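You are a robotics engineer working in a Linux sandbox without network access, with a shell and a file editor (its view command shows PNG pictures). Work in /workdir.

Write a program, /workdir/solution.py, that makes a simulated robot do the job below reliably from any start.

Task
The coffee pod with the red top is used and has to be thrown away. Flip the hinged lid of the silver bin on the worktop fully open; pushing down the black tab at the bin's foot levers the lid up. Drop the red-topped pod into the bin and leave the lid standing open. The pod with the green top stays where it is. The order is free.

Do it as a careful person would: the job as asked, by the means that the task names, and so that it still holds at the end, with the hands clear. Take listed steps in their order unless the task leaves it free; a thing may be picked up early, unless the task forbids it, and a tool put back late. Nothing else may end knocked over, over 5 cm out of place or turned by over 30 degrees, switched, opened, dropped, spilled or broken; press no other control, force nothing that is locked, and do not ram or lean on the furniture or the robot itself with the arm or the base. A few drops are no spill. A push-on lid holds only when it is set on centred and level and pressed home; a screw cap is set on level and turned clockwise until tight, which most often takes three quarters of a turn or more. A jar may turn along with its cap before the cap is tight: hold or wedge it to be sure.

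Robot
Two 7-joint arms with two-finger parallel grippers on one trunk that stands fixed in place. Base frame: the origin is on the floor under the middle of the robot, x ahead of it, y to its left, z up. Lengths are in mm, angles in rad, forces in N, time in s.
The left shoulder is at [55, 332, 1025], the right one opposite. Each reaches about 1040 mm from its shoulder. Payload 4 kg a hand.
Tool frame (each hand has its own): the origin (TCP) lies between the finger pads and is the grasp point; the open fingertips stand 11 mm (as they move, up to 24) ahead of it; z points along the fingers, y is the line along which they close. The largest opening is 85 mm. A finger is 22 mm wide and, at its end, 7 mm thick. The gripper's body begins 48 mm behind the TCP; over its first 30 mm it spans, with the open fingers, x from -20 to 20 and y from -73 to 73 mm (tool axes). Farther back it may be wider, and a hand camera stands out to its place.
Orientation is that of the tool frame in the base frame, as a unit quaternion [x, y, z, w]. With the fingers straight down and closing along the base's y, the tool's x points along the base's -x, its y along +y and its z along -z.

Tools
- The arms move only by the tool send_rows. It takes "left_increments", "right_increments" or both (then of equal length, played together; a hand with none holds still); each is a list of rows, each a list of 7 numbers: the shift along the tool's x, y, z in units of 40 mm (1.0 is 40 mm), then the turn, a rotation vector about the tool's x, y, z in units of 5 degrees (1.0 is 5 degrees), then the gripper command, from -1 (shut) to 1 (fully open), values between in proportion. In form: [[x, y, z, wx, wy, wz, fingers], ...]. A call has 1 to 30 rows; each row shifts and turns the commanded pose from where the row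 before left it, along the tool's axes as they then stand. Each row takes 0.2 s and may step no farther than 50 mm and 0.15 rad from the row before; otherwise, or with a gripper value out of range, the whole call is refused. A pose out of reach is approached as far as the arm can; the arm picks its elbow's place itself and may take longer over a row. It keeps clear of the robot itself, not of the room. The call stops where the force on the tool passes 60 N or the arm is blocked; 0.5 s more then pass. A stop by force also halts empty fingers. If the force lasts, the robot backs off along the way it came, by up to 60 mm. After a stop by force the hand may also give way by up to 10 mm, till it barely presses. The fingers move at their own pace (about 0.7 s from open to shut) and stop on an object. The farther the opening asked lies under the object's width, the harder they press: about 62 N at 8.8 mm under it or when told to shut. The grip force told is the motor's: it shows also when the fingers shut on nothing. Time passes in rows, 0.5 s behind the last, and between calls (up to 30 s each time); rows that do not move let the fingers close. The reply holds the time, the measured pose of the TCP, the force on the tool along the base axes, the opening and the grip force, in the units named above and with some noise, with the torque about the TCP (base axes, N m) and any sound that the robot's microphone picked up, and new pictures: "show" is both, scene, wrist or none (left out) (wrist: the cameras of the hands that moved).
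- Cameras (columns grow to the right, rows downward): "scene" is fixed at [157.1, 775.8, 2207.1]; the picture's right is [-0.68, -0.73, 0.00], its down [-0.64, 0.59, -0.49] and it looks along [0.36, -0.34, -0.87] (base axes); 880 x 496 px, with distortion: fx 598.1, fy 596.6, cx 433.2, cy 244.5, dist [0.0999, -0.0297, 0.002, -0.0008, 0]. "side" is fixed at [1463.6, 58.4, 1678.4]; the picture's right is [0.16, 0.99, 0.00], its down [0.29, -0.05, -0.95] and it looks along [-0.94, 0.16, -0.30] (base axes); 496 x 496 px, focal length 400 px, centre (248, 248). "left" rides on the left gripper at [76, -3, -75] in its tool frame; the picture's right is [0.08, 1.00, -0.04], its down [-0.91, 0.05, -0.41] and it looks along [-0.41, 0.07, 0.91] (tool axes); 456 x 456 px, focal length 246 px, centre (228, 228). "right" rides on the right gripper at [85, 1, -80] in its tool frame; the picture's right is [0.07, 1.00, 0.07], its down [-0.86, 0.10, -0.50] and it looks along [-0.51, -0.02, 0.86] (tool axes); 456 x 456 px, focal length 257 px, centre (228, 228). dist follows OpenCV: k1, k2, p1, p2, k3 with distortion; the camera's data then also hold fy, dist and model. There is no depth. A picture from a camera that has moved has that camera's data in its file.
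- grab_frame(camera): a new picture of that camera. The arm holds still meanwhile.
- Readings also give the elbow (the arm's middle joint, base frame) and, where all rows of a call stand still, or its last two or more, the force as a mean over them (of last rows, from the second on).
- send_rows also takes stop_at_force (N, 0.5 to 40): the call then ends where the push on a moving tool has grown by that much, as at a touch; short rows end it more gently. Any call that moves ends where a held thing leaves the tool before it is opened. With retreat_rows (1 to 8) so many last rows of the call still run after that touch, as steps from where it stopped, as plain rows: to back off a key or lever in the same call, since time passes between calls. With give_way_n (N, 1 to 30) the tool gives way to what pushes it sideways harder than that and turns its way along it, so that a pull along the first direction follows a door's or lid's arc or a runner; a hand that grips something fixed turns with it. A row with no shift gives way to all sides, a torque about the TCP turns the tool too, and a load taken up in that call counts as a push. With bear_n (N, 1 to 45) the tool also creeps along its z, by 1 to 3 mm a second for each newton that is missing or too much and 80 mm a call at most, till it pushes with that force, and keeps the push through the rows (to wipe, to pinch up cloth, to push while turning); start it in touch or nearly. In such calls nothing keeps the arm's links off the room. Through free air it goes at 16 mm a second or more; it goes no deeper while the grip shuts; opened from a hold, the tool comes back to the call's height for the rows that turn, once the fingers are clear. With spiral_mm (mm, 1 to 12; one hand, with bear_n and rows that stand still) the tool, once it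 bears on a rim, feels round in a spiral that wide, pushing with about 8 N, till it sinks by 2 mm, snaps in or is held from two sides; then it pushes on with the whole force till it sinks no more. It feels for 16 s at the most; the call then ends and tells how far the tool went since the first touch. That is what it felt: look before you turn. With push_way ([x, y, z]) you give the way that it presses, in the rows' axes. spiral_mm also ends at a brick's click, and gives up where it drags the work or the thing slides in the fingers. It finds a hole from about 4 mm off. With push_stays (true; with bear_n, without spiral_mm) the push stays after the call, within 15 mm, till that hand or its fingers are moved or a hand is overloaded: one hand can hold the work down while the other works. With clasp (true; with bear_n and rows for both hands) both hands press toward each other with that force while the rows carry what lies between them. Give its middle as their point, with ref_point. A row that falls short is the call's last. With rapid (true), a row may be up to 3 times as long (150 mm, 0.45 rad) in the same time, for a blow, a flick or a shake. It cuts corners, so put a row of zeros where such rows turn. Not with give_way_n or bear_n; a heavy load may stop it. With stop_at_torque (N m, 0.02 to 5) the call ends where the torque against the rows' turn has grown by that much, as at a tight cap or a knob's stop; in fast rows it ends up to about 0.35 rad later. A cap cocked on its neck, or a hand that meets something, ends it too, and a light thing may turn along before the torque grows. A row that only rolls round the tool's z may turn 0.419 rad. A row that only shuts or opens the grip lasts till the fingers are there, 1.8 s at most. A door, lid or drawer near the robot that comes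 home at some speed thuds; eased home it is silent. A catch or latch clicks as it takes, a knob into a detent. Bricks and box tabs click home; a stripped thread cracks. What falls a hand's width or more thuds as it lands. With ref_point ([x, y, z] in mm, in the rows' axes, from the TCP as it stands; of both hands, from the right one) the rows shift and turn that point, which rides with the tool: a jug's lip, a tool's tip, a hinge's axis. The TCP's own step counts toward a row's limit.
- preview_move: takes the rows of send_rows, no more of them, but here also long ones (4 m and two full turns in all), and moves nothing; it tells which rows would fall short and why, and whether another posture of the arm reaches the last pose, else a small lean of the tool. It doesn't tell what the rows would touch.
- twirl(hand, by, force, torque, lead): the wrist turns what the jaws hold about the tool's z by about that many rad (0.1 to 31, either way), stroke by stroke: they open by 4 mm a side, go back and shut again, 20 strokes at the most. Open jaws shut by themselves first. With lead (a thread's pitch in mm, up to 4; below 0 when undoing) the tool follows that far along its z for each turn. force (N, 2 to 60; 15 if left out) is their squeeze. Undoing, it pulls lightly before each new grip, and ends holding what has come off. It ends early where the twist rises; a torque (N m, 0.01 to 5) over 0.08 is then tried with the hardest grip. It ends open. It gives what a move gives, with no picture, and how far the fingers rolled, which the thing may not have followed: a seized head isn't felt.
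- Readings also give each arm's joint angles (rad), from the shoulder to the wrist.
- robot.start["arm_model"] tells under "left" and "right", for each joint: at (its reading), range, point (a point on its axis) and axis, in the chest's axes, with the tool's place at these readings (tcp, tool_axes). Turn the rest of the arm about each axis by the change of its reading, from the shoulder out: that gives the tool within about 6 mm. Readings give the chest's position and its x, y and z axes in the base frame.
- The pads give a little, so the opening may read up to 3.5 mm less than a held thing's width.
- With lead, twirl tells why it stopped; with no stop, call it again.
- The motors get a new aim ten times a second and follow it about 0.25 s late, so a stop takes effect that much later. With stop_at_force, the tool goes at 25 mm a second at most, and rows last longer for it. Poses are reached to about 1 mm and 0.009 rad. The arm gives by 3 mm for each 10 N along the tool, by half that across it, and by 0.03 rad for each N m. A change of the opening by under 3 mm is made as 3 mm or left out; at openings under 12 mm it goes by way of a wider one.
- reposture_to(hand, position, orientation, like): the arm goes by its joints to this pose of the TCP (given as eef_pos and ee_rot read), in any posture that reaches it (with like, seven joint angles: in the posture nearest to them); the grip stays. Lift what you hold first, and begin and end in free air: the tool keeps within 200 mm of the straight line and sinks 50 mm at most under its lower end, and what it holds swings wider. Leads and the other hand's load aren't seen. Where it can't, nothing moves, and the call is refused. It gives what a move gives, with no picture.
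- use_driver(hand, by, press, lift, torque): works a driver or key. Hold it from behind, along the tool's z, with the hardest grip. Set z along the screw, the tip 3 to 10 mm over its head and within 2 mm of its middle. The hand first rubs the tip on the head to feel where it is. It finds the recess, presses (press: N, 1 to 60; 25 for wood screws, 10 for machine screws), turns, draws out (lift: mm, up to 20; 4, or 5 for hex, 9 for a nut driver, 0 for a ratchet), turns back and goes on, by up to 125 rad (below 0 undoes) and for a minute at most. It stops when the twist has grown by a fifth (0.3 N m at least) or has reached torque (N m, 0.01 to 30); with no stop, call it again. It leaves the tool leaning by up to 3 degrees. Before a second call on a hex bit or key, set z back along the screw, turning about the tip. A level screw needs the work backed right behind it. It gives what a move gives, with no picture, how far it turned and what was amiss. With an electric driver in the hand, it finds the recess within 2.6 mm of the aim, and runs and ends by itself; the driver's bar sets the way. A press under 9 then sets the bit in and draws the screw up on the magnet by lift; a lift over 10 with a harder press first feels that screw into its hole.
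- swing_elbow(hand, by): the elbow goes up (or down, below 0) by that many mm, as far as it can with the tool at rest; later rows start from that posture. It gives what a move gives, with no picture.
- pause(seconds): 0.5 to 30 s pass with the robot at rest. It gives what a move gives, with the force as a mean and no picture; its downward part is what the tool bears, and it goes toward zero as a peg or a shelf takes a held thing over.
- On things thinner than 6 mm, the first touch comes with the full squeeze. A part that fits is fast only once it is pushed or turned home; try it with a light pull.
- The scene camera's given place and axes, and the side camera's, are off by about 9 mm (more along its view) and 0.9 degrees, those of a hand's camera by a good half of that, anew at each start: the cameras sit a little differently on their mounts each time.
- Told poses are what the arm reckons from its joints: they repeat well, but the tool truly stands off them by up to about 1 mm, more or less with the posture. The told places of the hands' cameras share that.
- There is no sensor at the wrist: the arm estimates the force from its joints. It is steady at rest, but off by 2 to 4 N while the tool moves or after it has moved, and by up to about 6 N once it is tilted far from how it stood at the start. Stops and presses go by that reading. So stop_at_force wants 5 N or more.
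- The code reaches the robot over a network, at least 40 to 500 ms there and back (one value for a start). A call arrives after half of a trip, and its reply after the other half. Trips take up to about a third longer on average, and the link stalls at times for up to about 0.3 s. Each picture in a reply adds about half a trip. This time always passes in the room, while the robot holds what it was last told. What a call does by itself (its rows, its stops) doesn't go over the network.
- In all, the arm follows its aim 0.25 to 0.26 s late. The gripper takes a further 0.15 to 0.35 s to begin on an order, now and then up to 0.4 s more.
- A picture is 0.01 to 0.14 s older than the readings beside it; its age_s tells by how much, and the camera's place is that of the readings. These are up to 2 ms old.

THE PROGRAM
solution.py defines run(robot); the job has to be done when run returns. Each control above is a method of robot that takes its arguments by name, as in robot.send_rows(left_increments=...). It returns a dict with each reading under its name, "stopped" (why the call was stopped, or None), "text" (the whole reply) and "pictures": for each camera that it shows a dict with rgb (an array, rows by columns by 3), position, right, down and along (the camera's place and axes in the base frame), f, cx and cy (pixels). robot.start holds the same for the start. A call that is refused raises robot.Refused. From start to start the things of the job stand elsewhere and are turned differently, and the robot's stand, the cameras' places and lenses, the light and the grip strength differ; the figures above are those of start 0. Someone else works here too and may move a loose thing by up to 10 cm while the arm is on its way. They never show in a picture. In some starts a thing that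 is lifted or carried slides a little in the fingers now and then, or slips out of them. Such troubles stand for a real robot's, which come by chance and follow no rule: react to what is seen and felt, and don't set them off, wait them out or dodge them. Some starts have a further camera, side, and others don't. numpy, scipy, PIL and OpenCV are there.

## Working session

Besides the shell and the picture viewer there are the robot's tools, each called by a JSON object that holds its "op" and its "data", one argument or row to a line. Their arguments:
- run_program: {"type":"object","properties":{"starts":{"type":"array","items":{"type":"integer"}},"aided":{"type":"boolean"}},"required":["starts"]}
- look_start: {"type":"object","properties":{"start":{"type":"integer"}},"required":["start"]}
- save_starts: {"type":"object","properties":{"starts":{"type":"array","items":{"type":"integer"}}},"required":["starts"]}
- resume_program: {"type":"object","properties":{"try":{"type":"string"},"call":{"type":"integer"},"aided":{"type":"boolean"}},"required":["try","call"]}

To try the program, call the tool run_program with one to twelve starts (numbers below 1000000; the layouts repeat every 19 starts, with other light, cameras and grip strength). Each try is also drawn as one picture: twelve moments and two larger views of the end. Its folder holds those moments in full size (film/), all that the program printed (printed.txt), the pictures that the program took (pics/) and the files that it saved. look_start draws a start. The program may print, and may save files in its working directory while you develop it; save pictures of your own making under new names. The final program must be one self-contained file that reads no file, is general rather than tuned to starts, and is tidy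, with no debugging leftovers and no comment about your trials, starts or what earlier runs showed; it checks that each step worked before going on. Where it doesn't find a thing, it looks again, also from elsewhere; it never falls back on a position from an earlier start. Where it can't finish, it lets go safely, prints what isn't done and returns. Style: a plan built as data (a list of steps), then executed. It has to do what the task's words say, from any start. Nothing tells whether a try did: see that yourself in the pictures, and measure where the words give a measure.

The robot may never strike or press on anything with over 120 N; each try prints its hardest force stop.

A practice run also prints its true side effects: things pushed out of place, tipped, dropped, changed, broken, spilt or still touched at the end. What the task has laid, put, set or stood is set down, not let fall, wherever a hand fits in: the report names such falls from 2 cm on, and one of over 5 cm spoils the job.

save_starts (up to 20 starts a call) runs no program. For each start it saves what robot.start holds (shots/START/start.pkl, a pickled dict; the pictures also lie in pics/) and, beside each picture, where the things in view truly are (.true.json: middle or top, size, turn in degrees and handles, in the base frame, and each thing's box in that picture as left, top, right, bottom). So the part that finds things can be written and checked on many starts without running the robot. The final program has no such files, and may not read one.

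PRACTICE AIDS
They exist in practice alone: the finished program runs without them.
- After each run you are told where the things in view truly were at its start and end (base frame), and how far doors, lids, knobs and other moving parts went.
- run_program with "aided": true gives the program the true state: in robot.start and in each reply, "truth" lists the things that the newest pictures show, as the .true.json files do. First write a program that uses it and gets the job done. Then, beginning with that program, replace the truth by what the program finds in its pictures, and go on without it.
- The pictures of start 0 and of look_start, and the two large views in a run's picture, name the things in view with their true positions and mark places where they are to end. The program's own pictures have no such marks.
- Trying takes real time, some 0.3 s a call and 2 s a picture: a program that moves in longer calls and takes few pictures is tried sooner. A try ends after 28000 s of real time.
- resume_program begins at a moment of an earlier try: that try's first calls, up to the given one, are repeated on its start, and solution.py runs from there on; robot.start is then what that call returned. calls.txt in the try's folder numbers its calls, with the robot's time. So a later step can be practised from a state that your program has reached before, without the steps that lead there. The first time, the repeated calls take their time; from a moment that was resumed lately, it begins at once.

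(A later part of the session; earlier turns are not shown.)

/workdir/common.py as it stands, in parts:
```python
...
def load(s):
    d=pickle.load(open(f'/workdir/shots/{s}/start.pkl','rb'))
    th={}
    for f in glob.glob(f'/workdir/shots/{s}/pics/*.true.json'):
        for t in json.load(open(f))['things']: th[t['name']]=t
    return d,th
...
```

```bash
cd /workdir && cat src/70_belief.py common.py feas.py t_find.py
```

```text
# -------------------------------------------------------------------- what is known of the scene

class Belief:
    """A Kalman filter over where the things stand and how each camera sits on its mount."""
    LEVEL, BIN, LID, POD_SCALE = [0], [1, 2, 3, 4], [5], [10]
    PODS = {"red": [6, 7], "green": [8, 9]}
    CAMERAS = {name: list(range(11 + 6 * k, 17 + 6 * k)) for k, name in enumerate(("scene", "side", "left", "right"))}
    HEADINGS = np.radians(np.arange(0, 360, 2.5))

    def __init__(self):
        fixed, hand = [8, 8, 18, 0.013, 0.013, 0.013], [4, 4, 9, 0.008, 0.008, 0.008]
        self.mean = np.r_[WORKTOP_HEIGHT, 700, 0, 0, 1, 0, 0, 0, 0, 0, 1, np.zeros(24)]
        self.cov = np.diag(np.r_[9, 1e3, 1e3, 3, 0.025, 0, [1e3] * 4, 0.025, fixed, fixed, hand, hand] ** 2)
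        self.heading_votes = np.zeros(len(self.HEADINGS))
        self.found = set()
        self.worktop = self.baskets = None

    def bin_at(self, state):
        x, y, heading, scale = state[self.BIN]
        return Frame(np.array([x, y, state[0]]), turn(heading * UP), scale)

    def pod_at(self, state, colour):
        return Frame(state[self.PODS[colour] + self.LEVEL], np.eye(3), state[self.POD_SCALE[0]])

    @property
    def bin(self):
        return self.bin_at(self.mean)

    @property
    def lid(self):
        return self.mean[self.LID[0]]

    def pod(self, colour):
        return self.pod_at(self.mean, colour)

    def assume(self, indices, values, spreads):
        """Forget what was known of these quantities."""
        self.mean[indices] = values
        self.cov[indices] = self.cov[:, indices] = 0
        self.cov[indices, indices] = np.square(spreads)

    def align(self, view):
        view.correct(self.mean[self.CAMERAS[view.name]])
        return view

    def fit(self, view, image, guess, indices, frame_at, parts, usable, reaches=(6, 4, 2.5, 2)):
        """Match a thing's outlines to the edges in a picture, beginning at a guess of the state.

        Returns the new mean and covariance, the share of the outline that was found, and how
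        unlikely the result was; or None where too little of the thing is in view.
        """
        camera = self.CAMERAS[view.name]
        indices, state = indices + camera, guess.copy()
        prior, spread = self.cov[np.ix_(indices, indices)], self.cov[:, indices]

        def pixels_at(trial, points):
            view.correct(trial[camera])
            return view.project(frame_at(trial).to_base(points))

        for reach in reaches:
            view.correct(state[camera])
            outlines = [view.outline(frame_at(state), solid, 3.0) for solid, _ in parts]
            keep = [usable(state, solid, points) for (solid, _), (points, _) in zip(parts, outlines)]
            points, normals = (np.concatenate([o[i][k] for o, k in zip(outlines, keep)]) for i in (0, 1))
            signs = np.repeat([sign for _, sign in parts], [k.sum() for k in keep])
            if len(points) < 10:
                self.align(view)
                return None
            pixels = pixels_at(state, points)
            offsets, contrast = edge_offsets(image, pixels, normals, signs, reach)
            jac = np.stack([((pixels_at(state + 1e-4 * np.eye(len(state))[i], points) - pixels) * normals).sum(1)
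                            for i in indices], 1) / 1e-4
            wanted = offsets + jac @ (state - self.mean)[indices]
            trust = np.clip(contrast / 0.1 - 0.2, 0, 1) / (0.25 * (1 + len(points) / 25))
            residual = offsets / reach
            for _ in range(4):
                weighted = jac.T * (trust / (1 + (residual / 0.8) ** 2))
                gain = np.linalg.solve(np.eye(len(indices)) + weighted @ jac @ prior, weighted)
                residual = wanted - jac @ prior @ gain @ wanted
            state = self.mean + spread @ gain @ wanted
        self.align(view)
        cov = self.cov - spread @ gain @ jac @ spread.T
        share = np.mean((np.abs(residual) < 1.2) & (contrast > 0.035))
        return state, (cov + cov.T) / 2, share, (gain @ wanted) @ prior @ (gain @ wanted)

    def update(self, view, image, guess, loose, spreads, *model):
        """Take a picture of a thing into account. Where it can't be squared, the thing was moved."""
        before = self.mean.copy(), self.cov.copy()
        found = self.fit(view, image, guess, *model)
        if not found or found[2] < 0.55 or found[3] > 30:
            self.assume(loose, guess[loose], spreads)
            found = self.fit(view, image, guess, *model)
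        self.dbg = found and (round(found[2], 2), round(found[3], 1))
        good = bool(found) and found[2] >= 0.55 and found[3] <= 45
        self.mean, self.cov = found[:2] if good else before
        self.align(view)
        return good

    def see_bin(self, view):
        """Find the bin in a picture. Returns whether it was seen."""
        def usable(state, solid, points):
            frame = self.bin_at(state)
            spots = frame.to_base(points * [1.015, 1.015, 1])
            keep = view.shows(spots) & ~hidden_by_bin(frame, self.lid, view.frame.origin, spots)
            if solid is PEDAL:
                return keep & (points[:, 0] > 132)
            eye = frame.to_local(view.frame.origin)
            keep &= (unit(eye - points)[:, :2] * unit(points[:, :2])).sum(1) > 0.12
            return keep & (eye[2] > solid[0, 2] + 30) & ((np.abs(points[:, 1]) > 55) | (PEDAL is not parts[-1][0]))

        self.align(view)
        known, guess = "bin" in self.found, self.mean.copy()
        foot, scale = search_bin(view, self.bin.origin, 140 if known else 1000,
                                 [self.bin.scale] if known else [0.96, 1.0, 1.04])
        guess[self.BIN] = foot[0], foot[1], guess[3], scale
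        image, indices = blur(np.sqrt(view.grey), 0.7), self.LEVEL + self.BIN
        parts = BIN_PARTS[:3]
        drum = self.fit(view, image, guess, indices, self.bin_at, parts, usable)
        ...


import pickle,json,glob,numpy as np
def load(s):
    d=pickle.load(open(f'/workdir/shots/{s}/start.pkl','rb'))
    th={}
    for f in glob.glob(f'/workdir/shots/{s}/pics/*.true.json'):
        for t in json.load(open(f))['things']: th[t['name']]=t
    return d,th
def truth(th):
    l=th['trash can lid']; h=np.array(l['handles'][0]); p=np.array(l['pivot'])
    u=(h-p)[:2]; u/=np.linalg.norm(u)
    c=np.array(l['centre'][:2])-0.7*u
    z=th['dark roast pod']['foot_top_z'][0]
    return dict(c=c,yaw=np.arctan2(u[1],u[0]),z=z,red=np.array(th['dark roast pod']['centre'][:2]),green=np.array(th['house blend pod']['centre'][:2]) if 'house blend pod' in th else None)
import cv2
from PIL import Image
def proj(p,X):
    X=np.asarray(X,float)-p['position']
    z=X@p['along']; x=X@p['right']/z; y=X@p['down']/z
    if p.get('dist') is not None:
        k1,k2,p1,p2,k3=p['dist']; r=np.minimum(x*x+y*y,2.2)
        g=1+k1*r+k2*r*r+k3*r**3
        x,y=x*g+2*p1*x*y+p2*(r+2*x*x),y*g+p1*(r+2*y*y)+2*p2*x*y
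    uv=np.stack([p['cx']+p['f']*x,p['cy']+p.get('fy',p['f'])*y],-1)
    uv[z<=0]=-1e4
    return uv
def ortho(p,O,ex,ey,nx,ny,res):
    i,j=np.meshgrid(np.arange(nx),np.arange(ny))
    X=np.asarray(O,float)+i[...,None]*res*np.asarray(ex,float)+j[...,None]*res*np.asarray(ey,float)
    uv=proj(p,X).astype(np.float32)
    return cv2.remap(p['rgb'],uv[...,0],uv[...,1],cv2.INTER_LINEAR)
def sheet(ims,cols,out):
    H=max(i.shape[0] for i in ims);W=max(i.shape[1] for i in ims)
    rows=(len(ims)+cols-1)//cols
    M=np.zeros((rows*H,cols*W,3),np.uint8)
    for k,i in enumerate(ims): M[k//cols*H:k//cols*H+i.shape[0],k%cols*W:k%cols*W+i.shape[1]]=i
    Image.fromarray(M).save(out)
def loadpic(path):
    p={k:(np.array(v) if isinstance(v,list) else v) for k,v in json.load(open(path[:-4]+'.json')).items()}
    p['rgb']=np.array(Image.open(path).convert('RGB')); return p
def room(s):
    d,th=load(s%19); t=truth(th)
    if s%19==9: g=np.array([445.,-240.]); a=np.radians(-4.)
    else: g=t['green']; a=np.radians(th['house blend pod']['yaw']+90)
    A=np.array([[np.cos(a),-np.sin(a),0],[np.sin(a),np.cos(a),0],[0,0,1]])
    return np.r_[g,t['z']]-A@np.array([136,-156,0]),A
def line(im,p,P,col,sc=1):
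    P=np.asarray(P,float); Q=np.concatenate([np.linspace(a,b,8) for a,b in zip(P[:-1],P[1:])])
    uv=proj(p,Q)*sc
    for a,b in zip(uv[:-1],uv[1:]):
        if np.abs([a,b]).max()<5000: cv2.line(im,tuple(np.int32(a*8)),tuple(np.int32(b*8)),col,1,cv2.LINE_AA,3)
def boxlines(lo,hi):
    c=lambda z:[[lo[0],lo[1],z],[hi[0],lo[1],z],[hi[0],hi[1],z],[lo[0],hi[1],z],[lo[0],lo[1],z]]
    return [c(lo[2]),c(hi[2])]+[[a,b] for a,b in zip(c(lo[2]),c(hi[2]))]
def circ(x,y,z,r):
    t=np.linspace(0,2*np.pi,25); return np.c_[x+r*np.cos(t),y+r*np.sin(t),z+0*t]
def ray(p,uv):
    K=np.array([[p['f'],0,p['cx']],[0,p.get('fy',p['f']),p['cy']],[0,0,1]])
    x,y=cv2.undistortPoints(np.array([[uv]],float),K,np.array(p.get('dist',np.zeros(5)),float))[0,0]
    d=x*p['right']+y*p['down']+p['along']; return d/np.linalg.norm(d)
def tri(rays):
    M=sum(np.eye(3)-np.outer(d,d) for o,d in rays); b=sum((np.eye(3)-np.outer(d,d))@o for o,d in rays)
    X=np.linalg.solve(M,b); return X,[round(float(np.linalg.norm(np.cross(X-o,d)))) for o,d in rays]
import sys,time,subprocess
from common import *
exec(''.join(open(f).read() for f in sorted(glob.glob('src/[1-5]*.py'))))
def setup(s,rand=None):
    d,th=load(s); t=truth(th); O,A=room(s); W=Frame(O,A)
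    B=Frame(np.r_[t['c'],t['z']],turn([0,0,t['yaw']])); red=np.r_[t['red'],t['z']+22]
    arms={n:Arm(n,d) for n in('left','right')}; Q={n:np.array(d[n+'_joint angles']) for n in arms}
    return d,W,B,red,W.to_base([136,-156,22]),arms,Q
for s in map(int,sys.argv[1:]):
    d,W,B,red,green,arms,Q=setup(s); out=[];t0=time.time()
    for n in arms:
        sp=Space(arms[n],W,B,(0,),(np.array([red,green]),np.array([35,35])))
        a=pedal_strokes(sp,Q[n]); b=lid_strokes(sp,Q[n],LID_BY_PEDAL)
        out.append((n,'pedal',round(a[0].score) if a else None,'lid',round(b[0].score) if b else None))
    print(s,out,round(time.time()-t0,1))
import sys,time
from common import *
BASKET_RADIUS,BASKET_BOW,BASKET_RIM,WORKTOP_HEIGHT=160,135,(150,105),914
exec(''.join(open(f).read() for f in sorted(glob.glob('src/[1-6]*.py'))))
def views(d):
    arms={n:Arm(n,d) for n in('left','right')}
    b=[arms[a].balls(np.array(d[a+'_joint angles'])[None],85) for a in arms]
    return {n:View(n,p,(np.concatenate([x[0][0] for x in b]),np.concatenate([x[1] for x in b]))) for n,p in d['pictures'].items()}
if __name__=='__main__':
  for s in map(int,sys.argv[1:]):
    d,th=load(s); t=truth(th); V=views(d); v=V['scene']; t0=time.time()
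    foot,sc=search_bin(v,np.array([700,0,914.]),1000,[.96,1,1.04]); t1=time.time()
    B=Frame(foot,np.eye(3),sc); Hs=np.radians(np.arange(0,360,2.5)); ev=heading_evidence(v,B,Hs); h=Hs[ev.argmax()]
    second=ev[np.cos(Hs-h)<np.cos(.5)].max()
    W=search_worktop(v,B); O,A=room(s)
    r=search_pod(v,'red',W,B,0); rd=search_pod.dbg; g=search_pod(v,'green',W,B,0); gd=search_pod.dbg
    print(s,(foot[:2]-t['c']).round(),sc,'yaw',round((np.degrees(h-t['yaw'])+180)%360-180),round(ev.max()),round(second),'W',(W.origin-O)[:2].round(),np.degrees(turn_between(A,W.axes)[2]).round(1),'red',r is not None and (r[:2]-t['red']).round(),np.round(rd,2),'gr',g is not None and (g-O-A@[136,-156,0])[:2].round(),np.round(gd,2),round(time.time()-t0))
```

```bash
cd /workdir && ls runs runs/* | head -120; cat src/exp1.py src/exp2.py
```

```text
runs:
003_start17
004_start17
005_start17
006_start36
006_start55
006_start74
006_start93
007_start17
008_start17
009_start14
009_start18
009_start37

runs/003_start17:
calls.txt
film
film.png
pics
printed.txt
solution.py

runs/004_start17:
calls.txt
film
film.png
pics
printed.txt
solution.py

runs/005_start17:
calls.txt
film
film.png
pics
printed.txt
solution.py

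runs/006_start36:
calls.txt
film
film.png
pics
printed.txt
solution.py

runs/006_start55:
calls.txt
film
film.png
pics
printed.txt
solution.py

runs/006_start74:
calls.txt
film
film.png
pics
printed.txt
solution.py

runs/006_start93:
calls.txt
film
film.png
pics
printed.txt
solution.py

runs/007_start17:
calls.txt
film
film.png
pics
printed.txt
solution.py

runs/008_start17:
calls.txt
film
film.png
pics
printed.txt
solution.py

runs/009_start14:
calls.txt
film
film.png
pics
printed.txt
solution.py
views.pkl

runs/009_start18:
calls.txt
film
film.png
pics
printed.txt
solution.py
views.pkl

runs/009_start37:
calls.txt
film
film.png
pics
printed.txt
solution.py
views.pkl
import pickle,time
def run(robot):
    rd=dict(robot.start); H={n:Hand(n,robot,rd) for n in('left','right')}
    T=lambda:{t['name']:t for t in rd['truth']}
    B=Frame(np.array([641.8,330,913.]),turn([0,0,np.radians(-178.7)]))
    W=Frame(np.array([377,661,913.]),turn([0,0,np.radians(3)]))
    def space(h,lids,**k):
        o=H['left' if h.name=='right' else 'right']; c,r=o.arm.balls(o.posture[None],o.opening)
        return Space(h.arm,W,B,lids,(np.r_[c[0],[[521,512,934],[785,25,934]]],np.r_[r+15,35,35]),h.opening,**k)
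    def rep(h,tag):
        t=T(); p,R=h.arm.pose(h.posture[None])
        print(tag,rd['t'],'F',h.read('ft_force'),'lid',t.get('trash can lid',{}).get('now'),t.get('trash can lid',{}).get('pivot'),bool(rd['stopped']))
    def go(h,st,sp=None):
        way=find_way(sp or st.space,h.posture,st.postures[0],35)
        for a,b in zip(way,way[1:]):
            for q in short_legs(h.arm,a,b):
                r=h.swing(q); r and print('swing',r)
    Rr,L=H['left'],H['right']; L.grip(0); Rr.grip(0)
    N=3000
    z=direction(RNG.uniform(-np.pi,np.pi,N),-RNG.uniform(.3,1.4,N)); rot=aimed(z,RNG.uniform(-np.pi,np.pi,N))
    p=B.to_base(PEDAL_SPOT)-24*z
    pos=np.stack([p+30*UP,p-25*UP],1); rot=np.stack([rot,rot],1)
    sp=space(L,(0,.4,.8,1.2)); t0=time.time()
    st=best_strokes([sp,replace(sp,touching=True)],pos,rot,-20*z[:,2],L.posture)[0]; print('plan',time.time()-t0,st.score,st.rot[0][:,2])
    go(L,st)
    L.glide([st.pos[1]],step=2.5,stop_at_force=6); rep(L,'touch'); z0=L.pos[2]
    L.glide([L.pos-20*UP],step=3); rep(L,'down')
    L.glide([L.pos-14*UP],step=1.2,stop_at_force=10); rep(L,'end'); print(z0-L.pos[2],(L.posture-st.postures[1]).round(2))
    # look at the lid's underside
    tgt=lid_frame(B,LID_BY_PEDAL).origin
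    sp=space(Rr,(LID_BY_PEDAL,))
    z=direction(RNG.uniform(-1,1,N),RNG.uniform(-.4,.4,N)); rot=aimed(z,RNG.uniform(-.5,.5,N))
    st=best_strokes([sp],(tgt-280*z)[:,None],rot[:,None],40*z[:,0],Rr.posture)[0]; go(Rr,st)
    robot.grab_frame(camera='left'); robot.grab_frame(camera='side')
    z=direction(RNG.uniform(-.2,.2,N),RNG.uniform(-.1,.3,N)); rot=aimed(z,RNG.uniform(-3,3,N))
    pos=np.stack([lid_frame(B,a).to_base([x,0,-30])-24*z for a,x in[(1.19,0),(1.25,60),(1.35,130),(1.55,138),(1.8,138)]],1)
    st=best_strokes([replace(sp,lid_angles=())]*5,pos,np.stack([rot]*5,1),400*z[:,0],Rr.posture)[0]; go(Rr,st,sp)
    rot=st.rot[0]; z=rot[:,2]; print(z)
    ang=LID_BY_PEDAL
    for x in [0,50,80,100,138]:
        F=lid_frame(B,ang)
        Rr.glide([F.to_base([x,0,-25])-24*z],[rot])
        for d in range(-4,44,6):
            Rr.glide([F.to_base([x,0,d])-24*z],[rot],step=4)
            a=np.radians(T()['trash can lid']['now'])
            if a>ang+.01: break
        ang=a; print('x',x,'lid',np.degrees(a),'tip',lid_frame(B,a).to_local(Rr.pos+24*Rr.rot[:,2]).round(1))
        Rr.glide([F.to_base([x,0,-25])-24*z],[rot])
    for a in [86,89,91,93,94,95,96,97,98]:
        Rr.glide([lid_frame(B,np.radians(a)).to_base([138,0,-2])-24*z],[rot],step=4)
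        rd.update(robot.pause(seconds=1.5)); rep(Rr,a)
    robot.grab_frame(camera='side');robot.grab_frame(camera='scene')
    Rr.glide([Rr.pos-60*z],step=4); L.glide([L.pos+50*UP],step=4); rep(L,'done')
import pickle,time
def run(robot):
    rd=dict(robot.start); H={n:Hand(n,robot,rd) for n in('left','right')}
    th={t['name']:t for t in rd['truth']}
    l=th['trash can lid']; u=unit((np.array(l['handles'][0])-l['pivot'])*[1,1,0]); z0=th['dark roast pod']['foot_top_z'][0]
    B=Frame(np.r_[l['centre'][:2],z0]-.7*u,turn([0,0,np.arctan2(u[1],u[0])]))
    g=th['house blend pod']; A=turn([0,0,np.radians(g['yaw']+90)])
    W=Frame(np.r_[g['centre'][:2],z0]-A@[136,-156,0],A); red=np.array(th['dark roast pod']['centre'])
    def space(h,lids,**k):
        o=H['left' if h.name=='right' else 'right']; c,r=o.arm.balls(o.posture[None],o.opening)
        return Space(h.arm,W,B,lids,(np.r_[c[0],[red,g['centre']]],np.r_[r+15,35,35]),h.opening,**k)
    def go(h,sp,goal):
        way=find_way(sp,h.posture,goal,35)
        if way is None: print('no way'); return False
        for a,b in zip(way,way[1:]):
            for q in short_legs(h.arm,a,b):
                r=h.swing(q); e=np.abs(h.posture-q).max()
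                if r or e>.06: print('swing',r,e.round(2),q.round(2))
                if r: return False
        return True
    out=[]
    for h in H.values():
        home=h.posture
        for k,(tg,sd,ds) in enumerate([(B.to_base(PEDAL_SPOT),u+UP,260),(B.to_base(PEDAL_SPOT),u+2*UP,170),(B.to_base(PEDAL_SPOT),u+.5*UP+B.axes[:,1]*(1 if h.name=='right' else -1),220),(B.to_base([140,0,358]),u+UP,250),(B.to_base([140,0,358]),u+B.axes[:,1]*(1 if h.name=='right' else -1),250),(red+21*UP,UP,260),(red+21*UP,unit(h.arm.shoulder-red)+.6*UP,170)]):
            h.grip([OPEN,SHUT][k%2])
            sp=space(h,(0,)); st=view_strokes(sp,h.posture,tg,sd,ds)
            if st and go(h,sp,st[0].postures[0]):
                r=robot.grab_frame(camera=h.name); out.append((h.name,dict(rd),r))
        go(h,space(h,(0,)),home)
    print(len(out),out[0][2].keys())
    pickle.dump((robot.start,out),open('views.pkl','wb'))
```

View /workdir/start0/pics/000_scene.png

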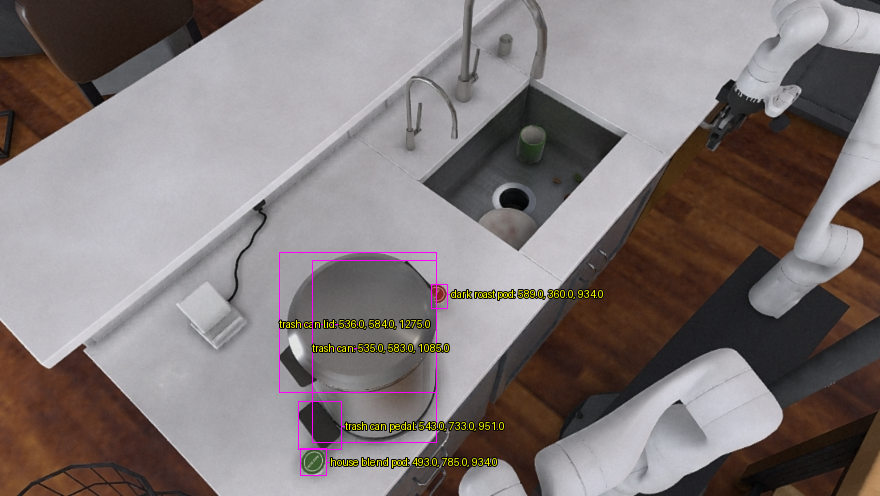

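```bash
cd /workdir && ls runs/008_start17/pics runs/008_start17/film runs/007_start17/pics runs/009_start18/pics; cat runs/008_start17/printed.txt | head -40; python -c "
from common import *
for s in range(19):
    d,th=load(s); print(s, d['left_eef_pos'], d['right_eef_pos'], d['pictures']['scene']['position'].round(), np.round(d['left_joint angles'],2), np.round(d['right_joint angles'],2))
print(np.round(d['arm_model']['left']['range'],2))
"
```

```text
runs/007_start17/pics:
000_left.json
000_left.png
000_right.json
000_right.png
000_scene.json
000_scene.png
000_side.json
000_side.png
016_right.json
016_right.png
017_side.json
017_side.png
110_side.json
110_side.png
111_scene.json
111_scene.png

runs/008_start17/film:
00_0s.png
01_13s.png
02_18s.png
03_30s.png
04_43s.png
05_55s.png
06_62s.png
07_76s.png
08_87s.png
09_101s.png
10_102s.png
11_109s.png

runs/008_start17/pics:
000_left.json
000_left.png
000_right.json
000_right.png
000_scene.json
000_scene.png
000_side.json
000_side.png
016_left.json
016_left.png
017_side.json
017_side.png
070_side.json
070_side.png
071_scene.json
071_scene.png

runs/009_start18/pics:
000_left.json
000_left.png
000_right.json
000_right.png
000_scene.json
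000_scene.png
000_side.json
000_side.png
008_left.json
008_left.png
014_left.json
014_left.png
019_left.json
019_left.png
026_left.json
026_left.png
031_left.json
031_left.png
043_right.json
043_right.png
047_right.json
047_right.png
051_right.json
051_right.png
055_right.json
055_right.png
059_right.json
059_right.png
064_right.json
064_right.png
068_right.json
068_right.png
plan 0.3905622959136963 42.15766623762375 [ 0.32174008  0.53367229 -0.78209795]
touch 15.9 F [-0.6  0.5  1.3] lid -0.0 [767.0, 333.0, 1262.0] True
down 18.1 F [-1.3 -3.2 15.2] lid 12.0 [767.0, 333.0, 1262.0] False
end 21.3 F [-0.2 -1.   9.9] lid 58.4 [767.0, 333.0, 1262.0] False
25.0 [-0.01 -0.01 -0.01  0.01  0.02 -0.   -0.02]
[ 0.99984234  0.00731426 -0.01618037]
x 0 lid 71.1 tip [ 0.3 -0.6 -4.5]
x 50 lid 73.0 tip [49.6  0.1 -4.3]
x 80 lid 74.6 tip [80.6 -0.1 -4.3]
x 100 lid 76.0 tip [100.   -0.2  -3.8]
x 138 lid 77.6 tip [1.38e+02 1.00e-01 3.00e-01]
86 72.5 F [-1.9 -2.7 -0.6] lid 85.5 [767.0, 333.0, 1262.0] False
89 76.4 F [-2.7 -2.8  0. ] lid 88.4 [767.0, 333.0, 1262.0] False
91 80.1 F [-2.2 -2.8 -0.7] lid 90.3 [767.0, 333.0, 1262.0] False
93 83.8 F [-2.4 -4.  -0.1] lid 94.0 [767.0, 333.0, 1262.0] False
94 87.2 F [-2.7 -2.4  1.5] lid 94.0 [767.0, 333.0, 1262.0] False
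95 90.9 F [-4.1 -2.2 -0.9] lid 94.0 [767.0, 333.0, 1262.0] False
96 94.3 F [-11.1  -4.5  -1.9] lid 94.0 [769.0, 333.0, 1262.0] False
97 97.8 F [-12.2  -4.   -1.2] lid 94.0 [772.0, 333.0, 1262.0] False
98 101.3 F [-13.4  -3.7  -0.5] lid 94.0 [775.0, 334.0, 1262.0] False
done 109.3 F [ 1.4  1.  -1.2] lid 94.0 [768.0, 333.0, 1262.0] False
0 [173.8, 655.5, 1129.3] [373.4, -335.3, 1129.3] [ 157.  776. 2207.] [-1.1   0.07  0.15  1.52 -0.01  1.55 -1.89] [ 2.04 -0.73  1.05  1.62  0.65  1.87  2.24]
1 [373.6, 336.1, 1128.9] [373.5, -335.2, 1129.2] [ 813.  626. 2115.] [ 1.9  -0.58  1.16  1.62  0.54  1.75  2.44] [ 2.04 -0.73  1.05  1.62  0.65  1.87  2.24]
2 [173.6, 655.5, 1129.5] [373.8, -335.3, 1129.5] [ 675.  845. 2137.] [-1.1   0.07  0.15  1.52 -0.01  1.55 -1.89] [ 2.04 -0.73  1.05  1.62  0.65  1.87  2.24]
3 [373.9, 335.3, 1129.0] [373.4, -335.4, 1128.7] [1232.  391. 1947.] [ 1.9  -0.58  1.16  1.62  0.54  1.75  2.44] [ 2.04 -0.73  1.05  1.62  0.65  1.87  2.24]
4 [373.9, 335.2, 1129.1] [373.0, -334.7, 1129.6] [1099.  669. 1864.] [ 1.9  -0.58  1.16  1.62  0.54  1.75  2.44] [ 2.04 -0.73  1.04  1.62  0.65  1.88  2.24]
5 [373.1, 334.9, 1128.9] [373.9, -335.9, 1129.1] [ 506. -805. 2065.] [ 1.9  -0.58  1.16  1.62  0.54  1.75  2.43] [ 2.04 -0.73  1.05  1.62  0.65  1.87  2.24]
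6 [374.0, 335.5, 1129.1] [373.3, -335.6, 1128.9] [1238.  476. 1918.] [ 1.9  -0.58  1.16  1.62  0.54  1.75  2.44] [ 2.04 -0.74  1.05  1.62  0.65  1.87  2.24]
7 [373.9, 335.2, 1129.1] [373.1, -335.6, 1128.8] [ 914.  442. 2170.] [ 1.9  -0.58  1.16  1.62  0.54  1.75  2.44] [ 2.04 -0.74  1.05  1.62  0.65  1.87  2.24]
8 [373.9, 336.2, 1129.3] [373.5, -335.2, 1129.6] [1136.  452. 1923.] [ 1.9  -0.58  1.16  1.62  0.54  1.75  2.44] [ 2.04 -0.73  1.05  1.62  0.65  1.87  2.24]
9 [374.0, 336.3, 1129.6] [172.9, -654.9, 1129.6] [1162. -194. 2257.] [ 1.9  -0.58  1.16  1.62  0.54  1.75  2.43] [-1.1   0.07  0.15  1.52 -0.01  1.55 -1.89]
10 [374.0, 335.6, 1129.0] [373.1, -335.5, 1128.8] [1158.    3. 2164.] [ 1.9  -0.58  1.16  1.62  0.54  1.75  2.44] [ 2.04 -0.73  1.05  1.62  0.65  1.87  2.24]
11 [373.1, 335.7, 1129.0] [373.1, -335.5, 1129.0] [  758. -1094.  2088.] [ 1.9  -0.58  1.16  1.62  0.54  1.75  2.43] [ 2.04 -0.73  1.05  1.62  0.65  1.87  2.24]
12 [373.9, 335.7, 1128.8] [373.6, -335.7, 1129.6] [ 906.  539. 2187.] [ 1.9  -0.58  1.16  1.62  0.54  1.75  2.43] [ 2.04 -0.73  1.05  1.62  0.65  1.87  2.24]
13 [373.9, 335.4, 1129.1] [372.7, -335.3, 1129.1] [1164. -112. 2110.] [ 1.9  -0.58  1.16  1.62  0.54  1.75  2.44] [ 2.04 -0.73  1.05  1.62  0.65  1.87  2.24]
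14 [374.0, 334.8, 1129.3] [373.4, -334.8, 1129.4] [ 801.  692. 1980.] [ 1.9  -0.58  1.16  1.62  0.54  1.75  2.44] [ 2.04 -0.73  1.04  1.62  0.65  1.87  2.23]
15 [373.8, 335.5, 1129.4] [373.6, -335.4, 1129.1] [ 764.  688. 2029.] [ 1.9  -0.58  1.16  1.62  0.54  1.75  2.44] [ 2.04 -0.74  1.05  1.62  0.65  1.87  2.24]
16 [373.6, 335.7, 1129.3] [373.9, -335.5, 1129.5] [ 990. 1046. 2194.] [ 1.9  -0.58  1.16  1.62  0.54  1.75  2.44] [ 2.04 -0.73  1.05  1.62  0.65  1.87  2.24]
17 [374.0, 335.3, 1129.2] [373.3, -334.9, 1129.4] [1014.  511. 2100.] [ 1.9  -0.58  1.16  1.62  0.54  1.75  2.44] [ 2.04 -0.73  1.05  1.62  0.65  1.87  2.24]
18 [373.5, 335.6, 1129.3] [373.5, -334.8, 1129.8] [1292.  113. 1885.] [ 1.9  -0.58  1.16  1.62  0.54  1.75  2.44] [ 2.04 -0.73  1.05  1.62  0.65  1.87  2.24]
[[-3.05  3.05]
 [-2.2   2.2 ]
 [-3.05  3.05]
 [ 0.03  2.53]
 [-3.05  3.05]
 [-2.04  2.04]
 [-3.05  3.05]]
```

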